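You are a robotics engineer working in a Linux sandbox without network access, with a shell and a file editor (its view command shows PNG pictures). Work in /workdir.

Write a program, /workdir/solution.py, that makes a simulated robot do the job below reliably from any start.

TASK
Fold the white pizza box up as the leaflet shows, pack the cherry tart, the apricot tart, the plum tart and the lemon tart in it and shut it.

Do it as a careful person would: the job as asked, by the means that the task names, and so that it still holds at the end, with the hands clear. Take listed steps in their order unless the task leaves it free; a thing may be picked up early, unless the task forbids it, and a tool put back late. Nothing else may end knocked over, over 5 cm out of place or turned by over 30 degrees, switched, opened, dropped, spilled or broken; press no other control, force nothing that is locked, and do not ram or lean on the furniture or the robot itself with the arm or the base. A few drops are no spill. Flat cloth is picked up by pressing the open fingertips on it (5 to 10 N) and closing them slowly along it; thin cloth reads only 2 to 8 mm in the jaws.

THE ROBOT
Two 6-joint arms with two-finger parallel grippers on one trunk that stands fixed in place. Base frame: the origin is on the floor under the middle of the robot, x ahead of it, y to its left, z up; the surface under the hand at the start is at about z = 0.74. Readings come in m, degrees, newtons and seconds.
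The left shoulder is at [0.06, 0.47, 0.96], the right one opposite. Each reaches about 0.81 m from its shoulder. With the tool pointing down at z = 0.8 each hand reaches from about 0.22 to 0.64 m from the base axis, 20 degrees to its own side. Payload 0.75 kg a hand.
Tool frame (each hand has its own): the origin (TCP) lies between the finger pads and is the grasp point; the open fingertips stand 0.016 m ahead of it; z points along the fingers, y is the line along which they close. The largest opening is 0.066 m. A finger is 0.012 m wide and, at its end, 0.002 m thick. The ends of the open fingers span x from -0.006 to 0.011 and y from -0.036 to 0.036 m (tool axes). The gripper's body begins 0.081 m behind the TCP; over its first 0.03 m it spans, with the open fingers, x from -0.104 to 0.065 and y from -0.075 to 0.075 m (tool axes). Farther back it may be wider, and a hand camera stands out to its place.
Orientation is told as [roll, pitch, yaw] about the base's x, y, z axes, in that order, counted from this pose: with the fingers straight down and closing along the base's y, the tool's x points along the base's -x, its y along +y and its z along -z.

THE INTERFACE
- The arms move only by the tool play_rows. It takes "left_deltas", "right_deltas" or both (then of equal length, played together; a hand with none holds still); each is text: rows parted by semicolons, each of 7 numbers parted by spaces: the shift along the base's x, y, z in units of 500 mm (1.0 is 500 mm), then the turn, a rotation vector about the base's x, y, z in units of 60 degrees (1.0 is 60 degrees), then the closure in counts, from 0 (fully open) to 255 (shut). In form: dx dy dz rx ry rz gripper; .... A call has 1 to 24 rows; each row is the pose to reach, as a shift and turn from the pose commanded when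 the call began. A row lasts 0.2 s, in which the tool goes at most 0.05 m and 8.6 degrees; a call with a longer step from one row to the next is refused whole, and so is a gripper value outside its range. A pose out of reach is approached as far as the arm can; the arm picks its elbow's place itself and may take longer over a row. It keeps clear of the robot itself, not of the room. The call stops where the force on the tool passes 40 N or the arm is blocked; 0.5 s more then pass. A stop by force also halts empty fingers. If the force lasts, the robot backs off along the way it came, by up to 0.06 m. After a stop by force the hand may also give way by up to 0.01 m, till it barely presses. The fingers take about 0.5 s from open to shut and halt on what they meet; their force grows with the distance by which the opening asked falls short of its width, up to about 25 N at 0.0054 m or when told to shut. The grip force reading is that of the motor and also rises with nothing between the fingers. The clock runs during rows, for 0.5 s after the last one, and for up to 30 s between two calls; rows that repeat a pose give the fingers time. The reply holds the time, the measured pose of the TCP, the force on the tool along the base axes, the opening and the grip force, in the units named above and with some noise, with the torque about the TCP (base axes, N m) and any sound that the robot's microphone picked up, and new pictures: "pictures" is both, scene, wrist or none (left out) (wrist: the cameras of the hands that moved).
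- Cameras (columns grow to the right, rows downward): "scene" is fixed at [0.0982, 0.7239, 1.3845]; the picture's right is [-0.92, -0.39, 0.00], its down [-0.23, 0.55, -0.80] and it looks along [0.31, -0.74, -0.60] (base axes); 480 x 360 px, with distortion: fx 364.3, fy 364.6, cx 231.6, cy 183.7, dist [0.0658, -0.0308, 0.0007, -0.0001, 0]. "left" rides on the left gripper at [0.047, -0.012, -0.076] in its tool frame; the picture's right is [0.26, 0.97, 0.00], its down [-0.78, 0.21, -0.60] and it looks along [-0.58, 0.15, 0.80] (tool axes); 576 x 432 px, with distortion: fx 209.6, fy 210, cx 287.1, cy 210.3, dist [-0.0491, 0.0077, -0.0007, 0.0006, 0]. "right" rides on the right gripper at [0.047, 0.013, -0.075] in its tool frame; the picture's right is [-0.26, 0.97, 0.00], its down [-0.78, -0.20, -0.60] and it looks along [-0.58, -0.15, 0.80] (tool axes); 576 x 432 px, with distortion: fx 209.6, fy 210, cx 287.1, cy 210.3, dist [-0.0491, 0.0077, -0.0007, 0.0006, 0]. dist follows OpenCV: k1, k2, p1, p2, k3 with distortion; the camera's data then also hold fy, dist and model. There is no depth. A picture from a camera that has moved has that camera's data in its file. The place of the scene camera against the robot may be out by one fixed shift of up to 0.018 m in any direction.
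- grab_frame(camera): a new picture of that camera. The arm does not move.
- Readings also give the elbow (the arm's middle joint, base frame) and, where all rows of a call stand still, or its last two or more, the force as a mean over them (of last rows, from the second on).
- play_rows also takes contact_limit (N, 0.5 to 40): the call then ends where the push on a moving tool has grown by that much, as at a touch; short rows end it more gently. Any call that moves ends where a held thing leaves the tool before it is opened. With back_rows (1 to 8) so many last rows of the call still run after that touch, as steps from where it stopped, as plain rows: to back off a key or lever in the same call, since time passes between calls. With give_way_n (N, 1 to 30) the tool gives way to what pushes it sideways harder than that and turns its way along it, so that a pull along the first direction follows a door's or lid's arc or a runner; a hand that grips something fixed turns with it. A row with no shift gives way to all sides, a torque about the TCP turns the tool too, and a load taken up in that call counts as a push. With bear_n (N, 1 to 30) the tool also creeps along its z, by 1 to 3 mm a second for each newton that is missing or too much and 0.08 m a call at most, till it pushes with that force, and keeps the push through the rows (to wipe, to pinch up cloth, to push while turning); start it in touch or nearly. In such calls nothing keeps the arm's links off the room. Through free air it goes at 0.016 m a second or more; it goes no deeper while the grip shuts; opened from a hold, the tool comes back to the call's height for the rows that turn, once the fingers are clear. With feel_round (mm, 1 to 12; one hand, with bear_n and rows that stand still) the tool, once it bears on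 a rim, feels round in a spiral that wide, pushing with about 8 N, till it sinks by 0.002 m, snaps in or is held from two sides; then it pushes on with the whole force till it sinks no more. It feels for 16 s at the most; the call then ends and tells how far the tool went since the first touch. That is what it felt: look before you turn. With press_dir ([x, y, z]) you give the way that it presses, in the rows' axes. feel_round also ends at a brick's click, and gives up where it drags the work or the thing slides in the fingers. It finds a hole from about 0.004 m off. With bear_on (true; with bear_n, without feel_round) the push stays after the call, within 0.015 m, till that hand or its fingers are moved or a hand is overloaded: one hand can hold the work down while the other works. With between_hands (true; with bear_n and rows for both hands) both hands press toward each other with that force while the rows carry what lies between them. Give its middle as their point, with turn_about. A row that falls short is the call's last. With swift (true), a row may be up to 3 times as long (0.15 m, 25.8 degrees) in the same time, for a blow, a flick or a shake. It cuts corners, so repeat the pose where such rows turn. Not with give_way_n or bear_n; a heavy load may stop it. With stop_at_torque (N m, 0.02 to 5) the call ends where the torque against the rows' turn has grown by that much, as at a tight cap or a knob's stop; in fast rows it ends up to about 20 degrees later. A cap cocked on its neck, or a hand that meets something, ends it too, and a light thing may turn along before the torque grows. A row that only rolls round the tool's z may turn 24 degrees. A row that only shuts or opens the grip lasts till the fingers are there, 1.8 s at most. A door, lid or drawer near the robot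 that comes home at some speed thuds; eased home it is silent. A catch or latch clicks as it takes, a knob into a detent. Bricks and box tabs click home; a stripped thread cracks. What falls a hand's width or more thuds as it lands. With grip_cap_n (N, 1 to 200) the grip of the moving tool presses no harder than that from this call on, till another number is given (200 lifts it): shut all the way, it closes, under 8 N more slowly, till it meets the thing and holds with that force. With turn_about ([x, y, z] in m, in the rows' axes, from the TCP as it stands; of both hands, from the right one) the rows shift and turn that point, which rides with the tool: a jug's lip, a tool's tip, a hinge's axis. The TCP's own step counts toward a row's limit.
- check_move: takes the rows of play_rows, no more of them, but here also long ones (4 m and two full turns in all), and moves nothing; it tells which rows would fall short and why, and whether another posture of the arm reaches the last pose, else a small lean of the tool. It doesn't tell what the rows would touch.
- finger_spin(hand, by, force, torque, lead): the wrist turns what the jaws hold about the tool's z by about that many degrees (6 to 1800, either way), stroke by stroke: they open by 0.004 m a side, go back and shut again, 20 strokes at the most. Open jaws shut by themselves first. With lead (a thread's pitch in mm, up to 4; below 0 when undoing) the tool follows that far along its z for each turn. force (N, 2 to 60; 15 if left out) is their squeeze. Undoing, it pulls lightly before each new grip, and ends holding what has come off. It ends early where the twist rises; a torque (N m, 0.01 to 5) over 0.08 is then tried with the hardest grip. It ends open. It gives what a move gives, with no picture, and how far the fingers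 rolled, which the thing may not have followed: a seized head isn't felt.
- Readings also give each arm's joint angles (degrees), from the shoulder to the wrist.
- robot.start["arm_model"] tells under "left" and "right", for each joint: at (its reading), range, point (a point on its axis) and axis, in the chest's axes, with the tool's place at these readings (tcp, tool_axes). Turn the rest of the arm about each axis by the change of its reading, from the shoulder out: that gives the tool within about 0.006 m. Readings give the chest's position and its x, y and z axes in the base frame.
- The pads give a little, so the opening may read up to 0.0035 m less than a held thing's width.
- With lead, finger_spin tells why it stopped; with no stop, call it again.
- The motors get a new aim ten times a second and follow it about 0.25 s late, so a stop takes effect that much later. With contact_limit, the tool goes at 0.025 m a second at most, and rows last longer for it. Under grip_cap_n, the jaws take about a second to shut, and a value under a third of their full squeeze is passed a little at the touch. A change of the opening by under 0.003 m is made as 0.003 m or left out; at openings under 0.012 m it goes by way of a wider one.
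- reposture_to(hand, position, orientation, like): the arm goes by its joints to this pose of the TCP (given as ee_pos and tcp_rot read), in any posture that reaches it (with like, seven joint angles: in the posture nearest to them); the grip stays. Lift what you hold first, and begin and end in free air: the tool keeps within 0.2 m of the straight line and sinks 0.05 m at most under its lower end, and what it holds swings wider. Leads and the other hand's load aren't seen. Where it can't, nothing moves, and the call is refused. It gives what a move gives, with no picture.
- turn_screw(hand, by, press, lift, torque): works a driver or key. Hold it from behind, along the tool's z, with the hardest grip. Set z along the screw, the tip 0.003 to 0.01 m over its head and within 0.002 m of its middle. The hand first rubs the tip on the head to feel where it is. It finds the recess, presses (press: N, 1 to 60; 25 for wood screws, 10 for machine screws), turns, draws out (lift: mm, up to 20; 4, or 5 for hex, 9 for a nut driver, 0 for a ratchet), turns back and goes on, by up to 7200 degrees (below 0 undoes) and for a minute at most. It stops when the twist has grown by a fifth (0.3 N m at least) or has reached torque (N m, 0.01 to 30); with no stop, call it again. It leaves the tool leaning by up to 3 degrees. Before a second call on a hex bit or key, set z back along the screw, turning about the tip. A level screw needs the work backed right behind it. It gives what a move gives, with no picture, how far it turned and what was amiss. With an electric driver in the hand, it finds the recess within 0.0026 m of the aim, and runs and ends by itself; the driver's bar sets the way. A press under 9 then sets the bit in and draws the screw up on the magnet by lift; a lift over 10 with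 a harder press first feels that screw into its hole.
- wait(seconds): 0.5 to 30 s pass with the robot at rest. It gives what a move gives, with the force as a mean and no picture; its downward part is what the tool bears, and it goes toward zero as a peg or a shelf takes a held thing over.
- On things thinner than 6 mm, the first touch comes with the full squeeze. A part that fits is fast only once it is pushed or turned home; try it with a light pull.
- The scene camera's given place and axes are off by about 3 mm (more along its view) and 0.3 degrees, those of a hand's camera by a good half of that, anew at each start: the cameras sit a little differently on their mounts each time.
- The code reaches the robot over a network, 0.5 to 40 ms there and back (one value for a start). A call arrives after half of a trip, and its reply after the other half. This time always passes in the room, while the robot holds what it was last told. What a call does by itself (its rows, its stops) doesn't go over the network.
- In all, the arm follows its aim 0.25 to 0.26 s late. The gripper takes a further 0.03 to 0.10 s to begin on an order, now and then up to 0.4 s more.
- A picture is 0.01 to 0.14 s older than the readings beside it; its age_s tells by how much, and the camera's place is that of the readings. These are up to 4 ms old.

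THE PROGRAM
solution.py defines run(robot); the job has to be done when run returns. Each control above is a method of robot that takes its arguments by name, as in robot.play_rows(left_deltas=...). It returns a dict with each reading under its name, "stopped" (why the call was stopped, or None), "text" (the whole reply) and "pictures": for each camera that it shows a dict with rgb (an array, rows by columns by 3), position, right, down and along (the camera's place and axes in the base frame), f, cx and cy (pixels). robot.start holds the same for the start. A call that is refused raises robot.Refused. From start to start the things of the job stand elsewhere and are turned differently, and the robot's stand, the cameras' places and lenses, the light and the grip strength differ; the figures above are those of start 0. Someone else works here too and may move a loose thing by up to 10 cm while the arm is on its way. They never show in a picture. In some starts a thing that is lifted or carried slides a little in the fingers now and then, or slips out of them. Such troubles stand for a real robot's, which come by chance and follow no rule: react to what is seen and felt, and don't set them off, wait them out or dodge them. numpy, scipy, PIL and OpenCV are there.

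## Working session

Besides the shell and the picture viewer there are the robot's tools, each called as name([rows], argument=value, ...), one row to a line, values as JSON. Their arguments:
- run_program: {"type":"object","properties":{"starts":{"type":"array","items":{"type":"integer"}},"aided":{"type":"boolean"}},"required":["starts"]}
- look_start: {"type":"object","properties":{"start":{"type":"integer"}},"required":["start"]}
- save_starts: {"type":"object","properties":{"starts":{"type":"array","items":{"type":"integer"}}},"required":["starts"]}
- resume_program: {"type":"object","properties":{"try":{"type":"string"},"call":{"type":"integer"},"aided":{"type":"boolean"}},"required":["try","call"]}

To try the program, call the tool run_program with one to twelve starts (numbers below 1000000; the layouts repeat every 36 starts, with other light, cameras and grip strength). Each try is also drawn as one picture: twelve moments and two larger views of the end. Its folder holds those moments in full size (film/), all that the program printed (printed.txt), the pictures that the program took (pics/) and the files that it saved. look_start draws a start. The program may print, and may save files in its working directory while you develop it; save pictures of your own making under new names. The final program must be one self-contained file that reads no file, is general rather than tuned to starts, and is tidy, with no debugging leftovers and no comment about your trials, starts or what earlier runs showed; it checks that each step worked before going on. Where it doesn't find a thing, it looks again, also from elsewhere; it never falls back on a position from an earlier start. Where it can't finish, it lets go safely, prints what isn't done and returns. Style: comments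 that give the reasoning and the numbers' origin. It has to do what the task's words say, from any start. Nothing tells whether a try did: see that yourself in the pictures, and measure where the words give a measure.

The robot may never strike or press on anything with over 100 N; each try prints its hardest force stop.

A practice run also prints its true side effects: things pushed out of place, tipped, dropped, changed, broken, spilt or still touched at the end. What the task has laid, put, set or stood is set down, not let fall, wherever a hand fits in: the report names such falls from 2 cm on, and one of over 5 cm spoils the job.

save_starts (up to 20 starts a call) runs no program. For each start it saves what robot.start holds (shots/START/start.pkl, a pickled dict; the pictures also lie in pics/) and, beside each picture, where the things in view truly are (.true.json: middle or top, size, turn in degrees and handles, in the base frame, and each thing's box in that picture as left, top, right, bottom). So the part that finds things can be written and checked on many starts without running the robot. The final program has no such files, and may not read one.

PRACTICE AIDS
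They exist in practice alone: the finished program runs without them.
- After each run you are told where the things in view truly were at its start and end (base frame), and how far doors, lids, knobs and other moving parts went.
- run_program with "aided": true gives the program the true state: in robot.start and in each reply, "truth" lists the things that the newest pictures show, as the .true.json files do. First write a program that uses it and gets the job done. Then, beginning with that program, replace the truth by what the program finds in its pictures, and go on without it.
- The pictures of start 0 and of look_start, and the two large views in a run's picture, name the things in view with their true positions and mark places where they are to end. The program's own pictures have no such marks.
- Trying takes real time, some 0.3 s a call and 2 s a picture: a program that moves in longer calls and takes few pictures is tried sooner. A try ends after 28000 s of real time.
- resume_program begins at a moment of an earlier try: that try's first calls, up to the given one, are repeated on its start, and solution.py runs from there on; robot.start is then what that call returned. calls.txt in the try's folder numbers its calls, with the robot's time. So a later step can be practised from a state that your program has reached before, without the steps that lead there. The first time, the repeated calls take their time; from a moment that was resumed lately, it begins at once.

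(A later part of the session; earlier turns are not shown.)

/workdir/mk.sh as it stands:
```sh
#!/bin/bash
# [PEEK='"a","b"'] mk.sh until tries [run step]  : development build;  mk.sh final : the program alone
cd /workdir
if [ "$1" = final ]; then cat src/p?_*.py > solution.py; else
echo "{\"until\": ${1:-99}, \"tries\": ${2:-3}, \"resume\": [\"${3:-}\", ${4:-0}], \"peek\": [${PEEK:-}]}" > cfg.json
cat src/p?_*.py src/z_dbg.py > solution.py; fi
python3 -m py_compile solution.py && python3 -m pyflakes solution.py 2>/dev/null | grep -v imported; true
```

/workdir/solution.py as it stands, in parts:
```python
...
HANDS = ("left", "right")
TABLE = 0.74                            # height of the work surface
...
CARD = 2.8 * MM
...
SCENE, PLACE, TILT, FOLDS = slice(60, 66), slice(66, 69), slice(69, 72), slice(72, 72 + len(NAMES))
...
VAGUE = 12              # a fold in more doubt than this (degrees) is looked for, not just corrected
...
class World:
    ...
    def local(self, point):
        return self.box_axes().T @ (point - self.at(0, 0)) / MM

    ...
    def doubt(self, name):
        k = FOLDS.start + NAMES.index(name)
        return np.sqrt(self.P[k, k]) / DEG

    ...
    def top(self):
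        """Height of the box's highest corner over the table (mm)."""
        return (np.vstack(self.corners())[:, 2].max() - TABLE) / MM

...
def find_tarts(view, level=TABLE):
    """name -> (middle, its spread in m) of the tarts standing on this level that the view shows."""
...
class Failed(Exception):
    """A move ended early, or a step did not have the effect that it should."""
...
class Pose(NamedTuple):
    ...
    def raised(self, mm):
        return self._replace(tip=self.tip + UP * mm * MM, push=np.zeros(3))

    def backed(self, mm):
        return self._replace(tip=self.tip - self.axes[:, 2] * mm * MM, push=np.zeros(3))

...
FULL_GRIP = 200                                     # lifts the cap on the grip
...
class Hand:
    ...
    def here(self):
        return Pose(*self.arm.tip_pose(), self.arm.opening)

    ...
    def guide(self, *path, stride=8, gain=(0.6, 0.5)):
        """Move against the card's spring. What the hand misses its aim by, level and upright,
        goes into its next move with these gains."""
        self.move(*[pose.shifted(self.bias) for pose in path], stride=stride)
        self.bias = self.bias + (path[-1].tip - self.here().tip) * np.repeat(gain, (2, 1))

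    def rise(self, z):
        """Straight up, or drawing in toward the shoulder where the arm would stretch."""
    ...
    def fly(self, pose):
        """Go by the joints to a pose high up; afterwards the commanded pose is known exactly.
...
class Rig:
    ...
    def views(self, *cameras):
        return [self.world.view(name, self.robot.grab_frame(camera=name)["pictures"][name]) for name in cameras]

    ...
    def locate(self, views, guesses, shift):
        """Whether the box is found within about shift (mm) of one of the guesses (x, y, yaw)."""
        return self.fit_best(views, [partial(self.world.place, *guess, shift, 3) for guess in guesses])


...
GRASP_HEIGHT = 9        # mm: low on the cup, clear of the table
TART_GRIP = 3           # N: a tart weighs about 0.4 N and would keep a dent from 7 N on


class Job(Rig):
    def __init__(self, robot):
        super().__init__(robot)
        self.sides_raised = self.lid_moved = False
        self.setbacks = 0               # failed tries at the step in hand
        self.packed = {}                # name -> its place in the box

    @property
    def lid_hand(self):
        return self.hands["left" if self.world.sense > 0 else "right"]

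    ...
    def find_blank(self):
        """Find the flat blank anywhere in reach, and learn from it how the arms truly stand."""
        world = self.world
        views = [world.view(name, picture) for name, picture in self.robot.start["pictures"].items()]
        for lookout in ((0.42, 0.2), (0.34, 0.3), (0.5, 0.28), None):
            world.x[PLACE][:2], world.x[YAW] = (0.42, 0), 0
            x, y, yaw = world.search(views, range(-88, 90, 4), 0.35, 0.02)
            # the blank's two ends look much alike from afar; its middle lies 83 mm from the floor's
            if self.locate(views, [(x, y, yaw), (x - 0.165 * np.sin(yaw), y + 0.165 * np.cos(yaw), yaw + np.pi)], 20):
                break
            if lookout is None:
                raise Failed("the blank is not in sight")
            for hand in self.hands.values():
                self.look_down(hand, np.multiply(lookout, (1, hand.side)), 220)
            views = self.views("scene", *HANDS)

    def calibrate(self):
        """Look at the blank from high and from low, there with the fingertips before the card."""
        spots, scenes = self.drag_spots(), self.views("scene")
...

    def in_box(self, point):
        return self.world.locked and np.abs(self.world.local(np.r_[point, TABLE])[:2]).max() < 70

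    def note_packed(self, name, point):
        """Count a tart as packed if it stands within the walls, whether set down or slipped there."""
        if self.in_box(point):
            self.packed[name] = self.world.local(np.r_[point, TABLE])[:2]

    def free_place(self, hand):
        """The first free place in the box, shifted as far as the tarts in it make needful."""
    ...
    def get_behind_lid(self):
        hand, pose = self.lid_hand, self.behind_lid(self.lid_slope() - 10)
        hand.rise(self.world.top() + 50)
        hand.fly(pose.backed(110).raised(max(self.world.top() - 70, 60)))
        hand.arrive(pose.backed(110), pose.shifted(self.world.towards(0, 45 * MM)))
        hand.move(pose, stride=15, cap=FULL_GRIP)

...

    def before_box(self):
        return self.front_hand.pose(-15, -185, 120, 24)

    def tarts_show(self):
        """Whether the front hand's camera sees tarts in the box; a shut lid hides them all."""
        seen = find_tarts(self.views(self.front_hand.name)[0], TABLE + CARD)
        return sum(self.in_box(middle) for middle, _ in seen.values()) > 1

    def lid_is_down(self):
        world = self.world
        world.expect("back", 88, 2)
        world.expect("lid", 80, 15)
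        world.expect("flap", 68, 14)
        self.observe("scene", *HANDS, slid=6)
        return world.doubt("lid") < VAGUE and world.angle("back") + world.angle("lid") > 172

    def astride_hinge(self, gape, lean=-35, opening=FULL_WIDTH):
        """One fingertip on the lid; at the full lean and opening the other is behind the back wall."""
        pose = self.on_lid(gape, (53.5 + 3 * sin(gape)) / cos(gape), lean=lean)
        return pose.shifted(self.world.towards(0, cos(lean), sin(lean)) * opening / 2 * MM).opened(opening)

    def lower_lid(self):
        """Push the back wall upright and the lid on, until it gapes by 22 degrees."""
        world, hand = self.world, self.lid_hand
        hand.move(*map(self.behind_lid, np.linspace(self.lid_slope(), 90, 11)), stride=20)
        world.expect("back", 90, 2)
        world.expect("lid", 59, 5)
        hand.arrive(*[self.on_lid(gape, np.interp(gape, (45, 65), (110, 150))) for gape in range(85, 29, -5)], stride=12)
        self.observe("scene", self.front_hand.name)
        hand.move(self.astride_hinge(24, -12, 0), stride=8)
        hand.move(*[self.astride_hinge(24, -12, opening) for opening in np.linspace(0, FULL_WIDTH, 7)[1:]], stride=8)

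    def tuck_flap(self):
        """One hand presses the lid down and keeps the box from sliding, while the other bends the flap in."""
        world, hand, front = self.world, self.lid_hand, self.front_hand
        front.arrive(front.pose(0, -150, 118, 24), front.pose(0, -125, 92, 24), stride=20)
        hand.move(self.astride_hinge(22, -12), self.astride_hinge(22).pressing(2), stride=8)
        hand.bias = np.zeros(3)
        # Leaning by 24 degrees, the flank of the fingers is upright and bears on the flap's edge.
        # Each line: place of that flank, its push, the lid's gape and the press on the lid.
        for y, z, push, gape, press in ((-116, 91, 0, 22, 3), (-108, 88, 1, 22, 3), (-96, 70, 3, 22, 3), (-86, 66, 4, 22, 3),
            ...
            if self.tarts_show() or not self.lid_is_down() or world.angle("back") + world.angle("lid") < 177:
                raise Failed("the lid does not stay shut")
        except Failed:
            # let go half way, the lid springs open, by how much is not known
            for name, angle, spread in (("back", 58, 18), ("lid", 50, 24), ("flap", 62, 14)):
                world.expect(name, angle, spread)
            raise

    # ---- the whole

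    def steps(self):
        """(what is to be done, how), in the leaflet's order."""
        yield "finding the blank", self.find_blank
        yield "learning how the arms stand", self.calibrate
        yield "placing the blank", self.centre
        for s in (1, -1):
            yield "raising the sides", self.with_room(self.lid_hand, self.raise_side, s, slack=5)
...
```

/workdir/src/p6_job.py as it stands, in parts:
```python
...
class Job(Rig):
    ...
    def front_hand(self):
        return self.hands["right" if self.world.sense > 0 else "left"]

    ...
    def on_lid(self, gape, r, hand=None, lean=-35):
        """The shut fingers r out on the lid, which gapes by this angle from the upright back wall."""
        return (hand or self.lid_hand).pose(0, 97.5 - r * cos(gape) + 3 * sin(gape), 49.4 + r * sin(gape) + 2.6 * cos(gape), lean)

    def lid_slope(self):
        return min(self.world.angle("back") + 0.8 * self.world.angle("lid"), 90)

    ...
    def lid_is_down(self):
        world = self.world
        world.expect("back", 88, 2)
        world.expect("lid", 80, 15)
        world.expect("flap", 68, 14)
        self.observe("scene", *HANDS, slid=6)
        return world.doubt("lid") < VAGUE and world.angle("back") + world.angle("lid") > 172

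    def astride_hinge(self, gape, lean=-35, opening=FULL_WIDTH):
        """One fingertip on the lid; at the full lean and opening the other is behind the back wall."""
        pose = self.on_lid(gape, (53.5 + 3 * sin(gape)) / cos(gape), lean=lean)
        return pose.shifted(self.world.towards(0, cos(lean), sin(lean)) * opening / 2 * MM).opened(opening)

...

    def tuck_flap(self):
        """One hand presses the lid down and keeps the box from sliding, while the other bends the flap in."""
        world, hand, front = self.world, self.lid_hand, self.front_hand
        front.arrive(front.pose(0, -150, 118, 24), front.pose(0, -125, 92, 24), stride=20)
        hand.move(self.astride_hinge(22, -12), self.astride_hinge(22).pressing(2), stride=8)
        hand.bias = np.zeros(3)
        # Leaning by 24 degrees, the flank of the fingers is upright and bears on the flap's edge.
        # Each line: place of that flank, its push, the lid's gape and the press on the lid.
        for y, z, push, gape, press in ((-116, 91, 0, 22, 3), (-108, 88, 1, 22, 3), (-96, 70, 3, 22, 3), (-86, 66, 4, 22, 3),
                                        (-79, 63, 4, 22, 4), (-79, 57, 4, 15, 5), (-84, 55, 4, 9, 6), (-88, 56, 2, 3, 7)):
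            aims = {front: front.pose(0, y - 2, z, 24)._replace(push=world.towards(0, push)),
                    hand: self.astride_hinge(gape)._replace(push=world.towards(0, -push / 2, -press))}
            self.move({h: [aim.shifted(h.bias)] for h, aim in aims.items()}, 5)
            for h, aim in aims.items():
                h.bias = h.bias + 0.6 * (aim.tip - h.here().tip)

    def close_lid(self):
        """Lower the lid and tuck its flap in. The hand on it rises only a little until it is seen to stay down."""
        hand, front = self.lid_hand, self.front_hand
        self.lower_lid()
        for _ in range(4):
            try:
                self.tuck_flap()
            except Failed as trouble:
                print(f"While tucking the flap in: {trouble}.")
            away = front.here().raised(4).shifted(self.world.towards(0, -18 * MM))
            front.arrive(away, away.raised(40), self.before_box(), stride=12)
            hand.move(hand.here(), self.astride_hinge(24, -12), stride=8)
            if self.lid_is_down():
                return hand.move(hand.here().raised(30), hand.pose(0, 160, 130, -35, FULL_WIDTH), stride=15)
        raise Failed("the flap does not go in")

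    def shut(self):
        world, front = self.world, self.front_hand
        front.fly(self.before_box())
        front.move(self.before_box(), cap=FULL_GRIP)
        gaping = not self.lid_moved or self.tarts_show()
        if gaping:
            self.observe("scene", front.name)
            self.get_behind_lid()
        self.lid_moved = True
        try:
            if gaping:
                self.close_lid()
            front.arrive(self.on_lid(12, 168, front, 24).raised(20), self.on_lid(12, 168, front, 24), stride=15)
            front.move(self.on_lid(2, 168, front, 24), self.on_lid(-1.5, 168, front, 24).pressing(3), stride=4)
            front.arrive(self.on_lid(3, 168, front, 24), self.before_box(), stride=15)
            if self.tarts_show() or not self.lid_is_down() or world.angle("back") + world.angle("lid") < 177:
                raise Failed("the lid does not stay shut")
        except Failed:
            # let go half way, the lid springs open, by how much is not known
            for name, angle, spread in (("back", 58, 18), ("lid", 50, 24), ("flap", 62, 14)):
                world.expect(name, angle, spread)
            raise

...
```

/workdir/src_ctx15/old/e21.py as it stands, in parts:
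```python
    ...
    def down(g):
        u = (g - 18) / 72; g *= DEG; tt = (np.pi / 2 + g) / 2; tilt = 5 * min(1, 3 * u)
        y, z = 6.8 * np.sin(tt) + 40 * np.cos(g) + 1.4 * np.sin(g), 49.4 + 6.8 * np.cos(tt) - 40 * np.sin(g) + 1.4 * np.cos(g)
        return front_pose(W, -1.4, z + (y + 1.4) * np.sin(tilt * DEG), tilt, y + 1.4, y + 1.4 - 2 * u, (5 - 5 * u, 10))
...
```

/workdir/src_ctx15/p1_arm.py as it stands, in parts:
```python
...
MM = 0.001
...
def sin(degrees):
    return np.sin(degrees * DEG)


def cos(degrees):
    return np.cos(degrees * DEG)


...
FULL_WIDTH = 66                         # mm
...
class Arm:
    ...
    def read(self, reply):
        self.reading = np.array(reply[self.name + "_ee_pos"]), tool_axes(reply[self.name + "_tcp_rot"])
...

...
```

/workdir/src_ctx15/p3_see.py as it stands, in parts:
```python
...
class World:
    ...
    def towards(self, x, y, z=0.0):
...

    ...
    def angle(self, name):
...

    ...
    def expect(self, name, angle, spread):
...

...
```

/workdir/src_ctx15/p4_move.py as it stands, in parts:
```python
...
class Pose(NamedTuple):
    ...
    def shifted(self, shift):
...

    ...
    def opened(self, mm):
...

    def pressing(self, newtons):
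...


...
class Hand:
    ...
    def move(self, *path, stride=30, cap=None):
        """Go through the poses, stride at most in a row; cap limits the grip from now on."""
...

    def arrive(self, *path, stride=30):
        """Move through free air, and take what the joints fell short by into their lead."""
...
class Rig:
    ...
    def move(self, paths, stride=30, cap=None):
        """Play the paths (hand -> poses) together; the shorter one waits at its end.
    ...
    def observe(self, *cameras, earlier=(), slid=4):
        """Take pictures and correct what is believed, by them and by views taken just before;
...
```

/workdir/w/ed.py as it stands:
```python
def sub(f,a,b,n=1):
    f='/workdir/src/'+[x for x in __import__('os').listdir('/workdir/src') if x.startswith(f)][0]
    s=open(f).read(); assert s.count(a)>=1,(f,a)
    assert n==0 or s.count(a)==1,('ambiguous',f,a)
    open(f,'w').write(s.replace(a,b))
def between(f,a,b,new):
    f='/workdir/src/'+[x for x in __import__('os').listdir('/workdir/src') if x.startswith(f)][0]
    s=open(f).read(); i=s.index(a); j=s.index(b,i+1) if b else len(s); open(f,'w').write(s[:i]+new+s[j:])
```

```bash
cd /workdir && cut -c1-200 runs/114_start35/out.txt | sed 's/be[-+]=[0-9]* //g; s/wing[-+]=[0-9]* //g' | head -70
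```

```text
== STEP 17 shutting the lid call 864 t1453 real 0 level -0.4 2.1 
869   shut/observe sr q1.00 box 420 -47 -0.9 err 4.7 -5.2 0.1 play 0.15
873 peek lower_lid w0.0 f16.3 back=82 lid=10 flap=40 [ 414. -136.]
875 peek lower_lid w0.0 f15.9 back=90 lid=58 flap=40 [ 414. -136.]
878   lower_lid/observe sr q1.00 box 419 -46 -0.7 err 4.1 -3.4 -0.7 lid=58.8~2(58.2) play 0.11
879 peek lower_lid w0.0 f15.3 back=90 lid=65 flap=40 [ 414. -136.]
881 peek lower_lid w65.9 f0.1 back=88 lid=59 flap=40 [ 415. -148.]
883 peek tuck_flap w0.0 f16.1 back=88 lid=59 flap=40 [ 415. -148.]
885 peek tuck_flap w65.9 f0.1 back=90 lid=60 flap=40 [ 415. -148.]
887 peek tuck_flap w0.0 f16.3 back=90 lid=64 flap=40 [ 415. -148.]
889 peek tuck_flap w0.0 f16.3 back=90 lid=63 flap=40 [ 415. -148.]
891 peek tuck_flap w0.0 f16.4 back=90 lid=61 flap=41 [ 415. -148.]
893 peek tuck_flap w0.0 f16.4 back=90 lid=59 flap=61 [ 417. -149.]
895 peek tuck_flap w0.0 f16.2 back=90 lid=58 flap=69 [ 417. -149.]
897 peek tuck_flap w0.0 f17.0 back=90 lid=59 flap=77 [ 418. -152.]
899 peek tuck_flap w0.0 f16.3 back=90 lid=60 flap=75 [ 417. -152.]
901 peek tuck_flap w0.0 f16.8 back=91 lid=61 flap=67 [ 418. -152.]
907   lid_is_down/observe slr q0.49 box 423 -35 -1.2 err 4.2 24.5 -0.2 back=88.0~2(83.6) lid=80.0~15(66.9) flap=68.0~14(21.2) play 0.15
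907   lid_is_down/observe slr q0.93 box 422 -63 -1.1 err 3.4 -3.7 -0.1 lid=48.8~2(66.9) flap=89.5~4(21.2) play 0.18
908 peek tuck_flap w0.0 f16.0 back=84 lid=66 flap=21 [ 418. -152.]
910 peek tuck_flap w65.9 f0.1 back=86 lid=76 flap=21 [ 418. -153.]
912 peek tuck_flap w0.0 f16.9 back=86 lid=79 flap=21 [ 418. -153.]
914 peek tuck_flap w0.0 f16.3 back=86 lid=76 flap=38 [ 419. -152.]
916 peek tuck_flap w0.0 f16.8 back=85 lid=76 flap=72 [ 419. -152.]
918 peek tuck_flap w0.0 f16.7 back=85 lid=75 flap=91 [ 418. -152.]
920 peek tuck_flap w0.0 f16.7 back=85 lid=76 flap=100 [ 418. -152.]
922 peek tuck_flap w0.0 f16.1 back=87 lid=76 flap=104 [ 417. -153.]
924 peek tuck_flap w0.0 f16.4 back=87 lid=85 flap=97 [ 418. -154.]
926 peek tuck_flap w0.0 f16.4 back=88 lid=95 flap=85 [ 418. -152.]
932   lid_is_down/observe slr q0.91 box 423 -63 -1.4 err 2.3 -2.5 -0.4 lid=87.6~1(94.6) flap=68.0~14(85.1) play 0.19
940   lid_is_down/observe slr q0.92 box 423 -63 -1.5 err 2.3 -2.5 -0.5 lid=88.6~1(94.6) flap=68.0~14(?85.1) be-=83.7~1(89.5) play 0.24
While shutting the lid: the lid does not stay shut.
GAVE UP
```

```bash
cd /workdir && cat > w/e3.py <<'EOF'
exec(open('w/ed.py').read())
between('p6', "    def astride_hinge(self", "    def tuck_flap(self):", '''    def astride(self, gape, r=None, lean=-35):
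        """The open fingers, one of them r out on the lid; if no r is given, so far out that at the
        full lean the other one is just behind the back wall."""
        pose = self.on_lid(gape, r or (53.5 + 3 * sin(gape)) / cos(gape), lean=lean)
        return pose.shifted(self.world.towards(0, cos(lean), sin(lean)) * FULL_WIDTH / 2 * MM).opened(FULL_WIDTH)

    def lower_lid(self):
        """Push the back wall upright and the lid on, until it gapes by 24 degrees."""
        world, hand = self.world, self.lid_hand
        hand.move(*map(self.behind_lid, np.linspace(self.lid_slope(), 90, 11)), stride=20)
        world.expect("back", 90, 2)
        world.expect("lid", 59, 5)
        hand.arrive(*[self.astride(gape, np.interp(gape, (45, 65), (110, 150)), np.interp(gape, (40, 70), (-12, -35)))
                      for gape in range(85, 29, -5)], stride=12)
        self.observe("scene", self.front_hand.name)
        hand.move(self.astride(24, lean=-12), stride=8)

''')
sub('p6', "hand.move(self.astride_hinge(22, -12), self.astride_hinge(22).pressing(2), stride=8)", "hand.move(self.astride(22, lean=-12), self.astride(22).pressing(2), stride=8)")
sub('p6', "self.astride_hinge(gape)", "self.astride(gape)")
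sub('p6', "self.astride_hinge(24, -12)", "self.astride(24, lean=-12)")
sub('p6', 'world.angle("back") + world.angle("lid") > 172', 'world.angle("back") + world.angle("lid") > 170')
sub('p6', ' or world.angle("back") + world.angle("lid") < 177', '')
EOF
python3 w/e3.py; PEEK='"tuck_flap","lower_lid"' ./mk.sh 99 1 111_start35 17
```

```text
(no output)
```

resume_program(try="111_start35", call=864, aided=true)

```text
start 35: the program ran to its end; ended at 1518 s after 53 calls; force stops 0; side effects: none; picture: runs/115_start35/film.png
truly, at the start (base frame, m): white pizza box middle [0.469, -0.01, 0.741], turned -1.0 degrees; cherry tart middle [0.325, 0.421, 0.751], turned -89.0 degrees; white pizza box inside top [0.469, -0.009, 0.743], turned -1.0 degrees; apricot tart middle [0.417, -0.323, 0.751], turned 71.0 degrees; plum tart middle [0.648, 0.419, 0.751], turned -123.0 degrees; lemon tart middle [0.547, -0.35, 0.751], turned 40.0 degrees; white pizza box left lid wing middle [0.366, 0.23, 0.741], turned to 0.0 degrees (shut 90.0, open 0.0); white pizza box left back ear middle [0.355, 0.111, 0.741], turned to 0.0 degrees (shut 90.0, open 0.0); white pizza box lid middle [0.472, 0.226, 0.741], turned to 0.0 degrees (shut 90.0, open 0.0); white pizza box back wall middle [0.47, 0.11, 0.741], turned to -0.0 degrees (shut 90.0, open 0.0); white pizza box lid flap middle [0.473, 0.337, 0.741], turned to 0.0 degrees (shut 90.0, open 0.0); white pizza box left front ear middle [0.351, -0.131, 0.741], turned to -0.0 degrees (shut 90.0, open 0.0); white pizza box left side middle [0.353, -0.009, 0.741], turned to 0.0 degrees (shut 90.0, open 0.0); white pizza box right lid wing middle [0.578, 0.228, 0.741], turned to 0.0 degrees (shut 90.0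, open 0.0); white pizza box right back ear middle [0.586, 0.108, 0.741], turned to 0.0 degrees (shut 90.0, open 0.0); white pizza box wall top middle [0.467, -0.159, 0.741], turned to -0.0 degrees (shut 90.0, open 0.0)
truly, at the end (base frame, m): white pizza box inside top [0.416, -0.042, 0.743], turned -1.0 degrees; white pizza box wall top middle [0.415, -0.137, 0.79], turned to 86.2 degrees (shut 90.0, open 0.0); white pizza box front wall middle [0.415, -0.14, 0.766], turned to 89.4 degrees (shut 90.0, open 0.0); white pizza box inner wall middle [0.415, -0.133, 0.766], turned to 93.0 degrees (shut 90.0, open 0.0)
truly, parts that move: white pizza box left lid wing turns from 90 (shut) to 0 (open) degrees: 0 at the start, 0 to 89.3 on the way, 89.3 at the end; white pizza box left back ear turns from 90 (shut) to 0 (open) degrees: 0 at the start, 0 to 90 on the way, 89.5 at the end; white pizza box lid turns from 90 (shut) to 0 (open) degrees: 0 at the start, 0 to 93.8 on the way, 93.8 at the end; white pizza box back wall turns from 90 (shut) to 0 (open) degrees: -0 at the start, -0 to 90.5 on the way, 88.3 at the end; white pizza box lid flap turns from 90 (shut) to 0 (open) degrees: 0 at the start, 0 to 105.8 on the way, 85.9 at the end; white pizza box left front ear turns from 90 (shut) to 0 (open) degrees: -0 at the start, -0 to -0 on the way, -0 at the end; white pizza box left side turns from 90 (shut) to 0 (open) degrees: 0 at the start, 0 to 89.5 on the way, 89.5 at the end; white pizza box right lid wing turns from 90 (shut) to 0 (open) degrees: 0 at the start, 0 to 87.8 on the way, 87.8 at the end
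```

```bash
cd /workdir && cut -c1-200 runs/115_start35/out.txt | sed 's/be[-+]=[0-9]* //g; s/wing[-+]=[0-9]* //g' | head -70
```

```text
== STEP 17 shutting the lid call 864 t1453 real 0 level -0.4 2.1 
869   shut/observe sr q1.00 box 420 -47 -0.9 err 4.6 -5.4 0.1 play 0.16
873 peek lower_lid w0.0 f16.3 back=82 lid=10 flap=40 [ 414. -136.]
875 peek lower_lid w65.9 f0.0 back=90 lid=59 flap=40 [ 414. -136.]
878   lower_lid/observe sr q1.00 box 419 -47 -0.7 err 4.1 -3.6 0.3 lid=59.6~2(59.1) play 0.12
879 peek lower_lid w65.9 f0.1 back=90 lid=62 flap=40 [ 414. -136.]
881 peek tuck_flap w0.0 f16.6 back=90 lid=62 flap=40 [ 414. -136.]
883 peek tuck_flap w65.9 f0.0 back=90 lid=66 flap=40 [ 414. -136.]
885 peek tuck_flap w0.0 f16.4 back=90 lid=69 flap=40 [ 414. -136.]
887 peek tuck_flap w0.0 f16.1 back=90 lid=68 flap=47 [ 414. -136.]
889 peek tuck_flap w0.0 f17.1 back=90 lid=68 flap=80 [ 415. -136.]
891 peek tuck_flap w0.0 f16.5 back=87 lid=72 flap=90 [ 415. -136.]
893 peek tuck_flap w0.0 f16.9 back=88 lid=71 flap=101 [ 416. -136.]
895 peek tuck_flap w0.0 f16.2 back=89 lid=72 flap=106 [ 415. -137.]
897 peek tuck_flap w0.0 f16.6 back=90 lid=74 flap=100 [ 415. -137.]
899 peek tuck_flap w0.0 f16.1 back=88 lid=94 flap=86 [ 415. -137.]
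905   lid_is_down/observe slr q0.93 box 419 -47 -0.9 err 3.1 -3.9 0.1 lid=89.5~1(93.8) flap=68.0~14(85.9) play 0.11
913   lid_is_down/observe slr q0.92 box 419 -47 -1.0 err 2.8 -4.1 0.0 lid=88.5~1(93.8) flap=68.0~14(?85.9) be-=83.7~1(89.5) play 0.14
DONE 913 pics 11 real 37 {'front': 89, 'top': 86, 'inner': 93, 'back': 88, 'lid': 94, 'flap': 86, 'side-': 90, 'fe-': 90, 'be-': 90, 'wing-': 89, 'side+': 90, 'fe+': 90, 'be+': 90, 'wing+': 88}
```

```bash
cd /workdir && cat > w/e4.py <<'EOF'
exec(open('w/ed.py').read())
between('p6', "    def before_box(self):", "    # ---- the whole", '''    def before_box(self):
        return self.front_hand.pose(-15, -185, 120, 24)

    def expect_lid(self, state):
        for name, (angle, spread) in zip(("back", "lid", "flap"), LID_STATES[state]):
            self.world.expect(name, angle, spread)

    def lid_is_down(self):
        self.expect_lid("ajar or shut")
        self.observe("scene", *HANDS, slid=6)
        return self.world.doubt("lid") < VAGUE and self.world.angle("back") + self.world.angle("lid") > 170

    def astride(self, gape, r=None, lean=-35):
        """The open fingers, one of them r out on the lid; if no r is given, so far out that at the
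        full lean the other one is just behind the back wall."""
        pose = self.on_lid(gape, r or (53.5 + 3 * sin(gape)) / cos(gape), lean=lean)
        return pose.shifted(self.world.towards(0, cos(lean), sin(lean)) * FULL_WIDTH / 2 * MM).opened(FULL_WIDTH)

    def lower_lid(self):
        """Push on the lid far out. While its own crease is new and stiff, the back wall rises first."""
        world, hand = self.world, self.lid_hand
        self.get_behind_lid()
        angles = np.linspace(self.lid_slope(), 90, 11)
        world.expect("back", 40, 13)
        hand.move(*map(self.behind_lid, angles), stride=20)
        self.lid_creased = True
        hand.arrive(*[self.astride(gape, np.interp(gape, (45, 65), (110, 150)), np.interp(gape, (40, 70), (-12, -35)))
                      for gape in range(85, 29, -5)], stride=12)
        self.expect_lid("ajar")
        self.observe("scene", self.front_hand.name)
        hand.move(self.astride(24, lean=-12), self.astride(22, lean=-12), stride=8)

    def lower_sprung_lid(self):
        """A creased lid would give first and jam its wings behind the ears. So the back wall itself
        is pushed upright, against the other hand, and the fingers then open over the lid."""
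        world, hand, front = self.world, self.lid_hand, self.front_hand

        def on_back(angle, opening=0, lean=-55):
            pose = hand.pose(0, 96.6 + 37 * cos(angle) + 2.5 * sin(angle), 1.4 + 37 * sin(angle), lean, opening)
            return pose.shifted(world.towards(0, -cos(lean), -sin(lean)) * opening / 2 * MM)

        front.arrive(front.pose(0, -160, 90, 50), front.pose(0, -125, 35, 50))
        front.move(front.pose(0, -100, 30, 50), stride=10)
        hand.rise(world.top() + 50)
        hand.fly(on_back(40).backed(170).raised(60))
        hand.arrive(on_back(40).backed(130), on_back(40).backed(40))
        hand.move(on_back(40).backed(40), cap=FULL_GRIP)
        hand.guide(*map(on_back, range(40, 91, 10)))
        hand.guide(*[on_back(90, opening) for opening in np.linspace(0, FULL_WIDTH, 9)])
        hand.guide(*[on_back(90, FULL_WIDTH, lean) for lean in (-48, -41, -35)])
        front.arrive(front.pose(0, -150, 50, 50), self.before_box(), stride=20)
        self.expect_lid("ajar")
        self.observe("scene", front.name)

    def tuck_flap(self):
        """One hand presses the lid down and keeps the box from sliding, while the other bends the flap in."""
        world, hand, front = self.world, self.lid_hand, self.front_hand
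        front.arrive(front.pose(0, -150, 118, 24), front.pose(0, -125, 92, 24), stride=20)
        hand.move(self.astride(22).pressing(2), stride=8)
        hand.bias = np.zeros(3)
        # Leaning by 24 degrees, the flank of the fingers is upright and bears on the flap's edge.
        # Each line: place of that flank, its push, the lid's gape and the press on the lid.
        for y, z, push, gape, press in ((-116, 91, 0, 22, 3), (-108, 88, 1, 22, 3), (-96, 70, 3, 22, 3),
                                        (-86, 66, 4, 22, 3), (-79, 63, 4, 22, 4), (-79, 57, 4, 15, 5),
                                        (-84, 55, 4, 9, 6), (-88, 56, 2, 3, 7), (-88, 57, 2, 0, 7)):
            aims = {front: front.pose(0, y - 2, z, 24)._replace(push=world.towards(0, push)),
                    hand: self.astride(gape)._replace(push=world.towards(0, -push / 2, -press))}
            self.move({h: [aim.shifted(h.bias)] for h, aim in aims.items()}, 5)
            for h, aim in aims.items():
                h.bias = h.bias + 0.6 * (aim.tip - h.here().tip)

    def close_lid(self):
        """The hand on the lid rises only a little until the lid is seen to stay down."""
        hand, front = self.lid_hand, self.front_hand
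        for _ in range(4):
            try:
                self.tuck_flap()
            except Failed as trouble:
                print(f"While tucking the flap in: {trouble}.")
            away = front.here().raised(4).shifted(self.world.towards(0, -18 * MM))
            front.arrive(away, away.raised(40), self.before_box(), stride=12)
            hand.move(hand.here(), self.astride(22, lean=-12), stride=8)
            if self.lid_is_down():
                return hand.move(hand.here().raised(30), hand.pose(0, 160, 130, -35, FULL_WIDTH), stride=15)
        raise Failed("the flap does not go in")

    def shut(self):
        front = self.front_hand
        front.fly(self.before_box())
        front.move(self.before_box(), cap=FULL_GRIP)
        try:
            self.observe("scene", front.name)
            if self.world.angle("back") < 75:
                (self.lower_sprung_lid if self.lid_creased else self.lower_lid)()
                self.close_lid()
            front.arrive(self.on_lid(18, 168, front, 24), self.on_lid(12, 168, front, 24), stride=15)
            front.move(self.on_lid(2, 168, front, 24), self.on_lid(-1.5, 168, front, 24).pressing(3), stride=4)
            front.arrive(self.on_lid(3, 168, front, 24), self.before_box(), stride=15)
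            if tarts_show(self.views(front.name)) or not self.lid_is_down():
                raise Failed("the lid does not stay shut")
        except Failed:
            if self.lid_creased:
                self.expect_lid("sprung")
            raise

''')
sub('p6', "self.lid_moved = False", "self.lid_creased = False")
sub('p6', '''TART_GRIP = 3           # N: a tart weighs about 0.4 N and would keep a dent from 7 N on
''', '''TART_GRIP = 3           # N: a tart weighs about 0.4 N and would keep a dent from 7 N on
# (angle, spread) of the back wall, the lid and the flap; a lid that is let go half way springs open
LID_STATES = {"ajar": ((90, 2), (61, 5), (48, 13)), "ajar or shut": ((88, 2), (80, 15), (60, 18)),
              "shut": ((88, 2), (93, 4), (86, 4)), "sprung": ((52, 4), (45, 13), (45, 13))}


def tarts_show(views):
    """Whether the packed tarts are in sight; a shut lid hides them all."""
    return any(len(find_tarts(view, TABLE + CARD)) > 1 for view in views)
''')
sub('p6', '''            views = self.views("scene", *HANDS)
            if self.locate(views, [(*world.x[PLACE][:2]''', '''            views = self.views("scene", *HANDS)
            if self.lid_creased:
                self.expect_lid("sprung" if tarts_show(views) else "shut")
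            if self.locate(views, [(*world.x[PLACE][:2]''')
sub('p6', '''    def in_box(self, point):
        return self.world.locked and np.abs(self.world.local(np.r_[point, TABLE])[:2]).max() < 70

    def note_packed(self, name, point):
        """Count a tart as packed if it stands within the walls, whether set down or slipped there."""
        if self.in_box(point):
            self.packed[name] = self.world.local(np.r_[point, TABLE])[:2]
''', '''    def note_packed(self, name, point):
        """Count a tart as packed if it stands within the walls, whether set down or slipped there."""
        place = self.world.local(np.r_[point, TABLE])[:2]
        if self.world.locked and np.abs(place).max() < 68:
            self.packed[name] = place
''')
EOF
python3 w/e4.py; cat > w/x4.py <<'EOF'

_close = Job.close_lid
COUNT = []
def bad_close(self):
    COUNT.append(1)
    if len(COUNT) == 1:
        self.lid_hand.move(self.astride(22).pressing(2), self.astride(2).pressing(6), stride=8)
        raise Failed('injected')
    _close(self)
Job.close_lid = bad_close
EOF
PEEK='"tuck_flap","lower_sprung_lid"' ./mk.sh 99 3 111_start35 17 && cat w/x4.py >> solution.py
```

```text
(no output)
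```

resume_program(try="111_start35", call=864, aided=true)

```text
start 35: the program ran to its end; ended at 1565 s after 88 calls; force stops 0; side effects: none; picture: runs/116_start35/film.png
truly, at the start (base frame, m): white pizza box middle [0.469, -0.01, 0.741], turned -1.0 degrees; cherry tart middle [0.325, 0.421, 0.751], turned -89.0 degrees; white pizza box inside top [0.469, -0.009, 0.743], turned -1.0 degrees; apricot tart middle [0.417, -0.323, 0.751], turned 71.0 degrees; plum tart middle [0.648, 0.419, 0.751], turned -123.0 degrees; lemon tart middle [0.547, -0.35, 0.751], turned 40.0 degrees; white pizza box left lid wing middle [0.366, 0.23, 0.741], turned to 0.0 degrees (shut 90.0, open 0.0); white pizza box left back ear middle [0.355, 0.111, 0.741], turned to 0.0 degrees (shut 90.0, open 0.0); white pizza box lid middle [0.472, 0.226, 0.741], turned to 0.0 degrees (shut 90.0, open 0.0); white pizza box back wall middle [0.47, 0.11, 0.741], turned to -0.0 degrees (shut 90.0, open 0.0); white pizza box lid flap middle [0.473, 0.337, 0.741], turned to 0.0 degrees (shut 90.0, open 0.0); white pizza box left front ear middle [0.351, -0.131, 0.741], turned to -0.0 degrees (shut 90.0, open 0.0); white pizza box left side middle [0.353, -0.009, 0.741], turned to 0.0 degrees (shut 90.0, open 0.0); white pizza box right lid wing middle [0.578, 0.228, 0.741], turned to 0.0 degrees (shut 90.0, open 0.0); white pizza box right back ear middle [0.586, 0.108, 0.741], turned to 0.0 degrees (shut 90.0, open 0.0); white pizza box wall top middle [0.467, -0.159, 0.741], turned to -0.0 degrees (shut 90.0, open 0.0)
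truly, at the end (base frame, m): white pizza box inside top [0.417, -0.044, 0.743], turned -1.0 degrees; white pizza box wall top middle [0.415, -0.14, 0.79], turned to 87.0 degrees (shut 90.0, open 0.0); white pizza box front wall middle [0.415, -0.143, 0.766], turned to 89.5 degrees (shut 90.0, open 0.0); white pizza box inner wall middle [0.415, -0.136, 0.766], turned to 93.1 degrees (shut 90.0, open 0.0)
truly, parts that move: white pizza box left lid wing turns from 90 (shut) to 0 (open) degrees: 0 at the start, 0 to 89.3 on the way, 88.8 at the end; white pizza box left back ear turns from 90 (shut) to 0 (open) degrees: 0 at the start, 0 to 90 on the way, 89.5 at the end; white pizza box lid turns from 90 (shut) to 0 (open) degrees: 0 at the start, 0 to 94.4 on the way, 94.4 at the end; white pizza box back wall turns from 90 (shut) to 0 (open) degrees: -0 at the start, -0 to 90.5 on the way, 87.5 at the end; white pizza box lid flap turns from 90 (shut) to 0 (open) degrees: 0 at the start, 0 to 104.2 on the way, 84.1 at the end; white pizza box left front ear turns from 90 (shut) to 0 (open) degrees: -0 at the start, -0 to -0 on the way, -0 at the end; white pizza box left side turns from 90 (shut) to 0 (open) degrees: 0 at the start, 0 to 89.5 on the way, 89.5 at the end; white pizza box right lid wing turns from 90 (shut) to 0 (open) degrees: 0 at the start, 0 to 87.8 on the way, 87.8 at the end
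```

```bash
cd /workdir && cut -c1-200 runs/116_start35/out.txt | sed 's/wing[-+]=[0-9]* //g' | head -60
```

```text
== STEP 17 shutting the lid call 864 t1453 real 0 level -0.4 2.1 
869   shut/observe sr q1.00 box 420 -47 -0.9 err 4.7 -5.2 0.1 play 0.15
876   lower_lid/observe sr q1.00 box 419 -46 -0.7 err 4.1 -4.5 0.3 lid=60.7~4(58.8) flap=48.0~13(40.2) play 0.11
While shutting the lid: injected.
890   <module>/find_box_again slr q0.88 box 419 -48 -0.6 err 3.9 -4.9 0.4 back=51.8~2(51.0) lid=19.5~4(48.1) flap=45.0~13(31.4) play 0.17
890   <module>/find_box_again slr q0.79 box 421 -45 -0.4 err 5.6 -1.6 0.6 back=49.6~2(51.0) lid=19.2~4(48.1) flap=45.0~13(31.4) play 0.08
894   shut/observe sr q0.81 box 419 -48 -0.8 err 3.8 -4.7 0.2 lid=22.0~3(48.1) flap=45.0~13(31.4) play 0.20
894   shut/observe sr q0.94 box 420 -48 -1.0 err 4.6 -4.6 0.0 back=58.9~2(?51.0) lid=31.2~3(48.1) flap=45.0~13(31.4) play 0.29
895 peek lower_sprung_lid w0.0 f16.4 back=51 be-=87 be+=88 [ 414. -136.]
897 peek lower_sprung_lid w0.0 f16.7 back=51 lid=48 be-=87 be+=88 [ 414. -136.]
900 peek lower_sprung_lid w0.0 f14.9 back=51 lid=48 be-=87 be+=88 [ 414. -136.]
902 peek lower_sprung_lid w0.0 f15.6 back=51 lid=48 be-=87 be+=88 [ 414. -136.]
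904 peek lower_sprung_lid w0.0 f15.4 back=84 lid=47 be-=89 be+=89 [ 414. -136.]
906 peek lower_sprung_lid w65.9 f1.1 back=82 lid=55 be-=89 be+=89 [ 416. -139.]
908 peek lower_sprung_lid w65.5 f0.1 back=88 lid=66 flap=32 be-=89 be+=89 [ 415. -138.]
910 peek lower_sprung_lid w0.0 f16.1 back=87 lid=66 flap=32 be-=89 [ 415. -138.]
913   lower_sprung_lid/observe sr q0.98 box 419 -48 -0.6 err 2.4 -3.5 0.4 lid=61.0~5(66.3) flap=48.0~13(31.5) play 0.23
914 peek tuck_flap w0.0 f16.8 back=87 lid=66 flap=32 [ 415. -138.]
916 peek tuck_flap w65.9 f0.4 back=87 lid=71 flap=32 [ 415. -138.]
918 peek tuck_flap w0.0 f16.9 back=86 lid=74 flap=32 [ 415. -138.]
920 peek tuck_flap w0.0 f16.7 back=86 lid=73 flap=39 [ 415. -138.]
922 peek tuck_flap w0.0 f17.0 back=86 lid=73 flap=73 [ 416. -139.]
924 peek tuck_flap w0.0 f16.4 back=85 lid=74 flap=88 [ 416. -139.]
926 peek tuck_flap w0.0 f16.6 back=85 lid=73 flap=100 [ 416. -139.]
928 peek tuck_flap w0.0 f16.5 back=86 lid=74 flap=104 [ 415. -140.]
930 peek tuck_flap w0.0 f16.0 back=86 lid=77 flap=98 [ 415. -140.]
932 peek tuck_flap w0.0 f16.7 back=88 lid=94 flap=85 [ 415. -139.]
934 peek tuck_flap w0.0 f17.0 back=88 lid=94 flap=85 [ 415. -140.]
940   lid_is_down/observe slr q0.93 box 420 -50 -1.2 err 3.2 -2.5 -0.2 lid=90.7~1(94.3) flap=32.0~4(85.4) play 0.21
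948   lid_is_down/observe slr q0.90 box 419 -50 -1.3 err 2.5 -3.3 -0.3 lid=90.2~1(94.4) flap=34.1~4(84.1) be-=83.5~1(89.5) play 0.22
DONE 948 pics 18 real 73 {'front': 90, 'top': 87, 'inner': 93, 'back': 88, 'lid': 94, 'flap': 84, 'side-': 90, 'fe-': 90, 'be-': 90, 'wing-': 89, 'side+': 90, 'fe+': 90, 'be+': 89, 'wing+': 88}
```

```bash
cd /workdir && ./mk.sh 99 8 && cat w/sum.sh
```

```text
#!/bin/bash
# sum.sh RUN : troubles and ends of all tries of a run
cd /workdir; for d in runs/$1*; do echo "## $d"; grep -E "While|DONE|GAVE|Error|STOPPED|REFUSED" $d/out.txt | grep -v "left the tool\|While.*force on the tool" | sed "s/stopped in row//; s/the force on the tool passed its limit at/F/; s/(the readings.*//; s/'side-'.*//" | cut -c1-140 | uniq -c | head -${2:-12}; done
```

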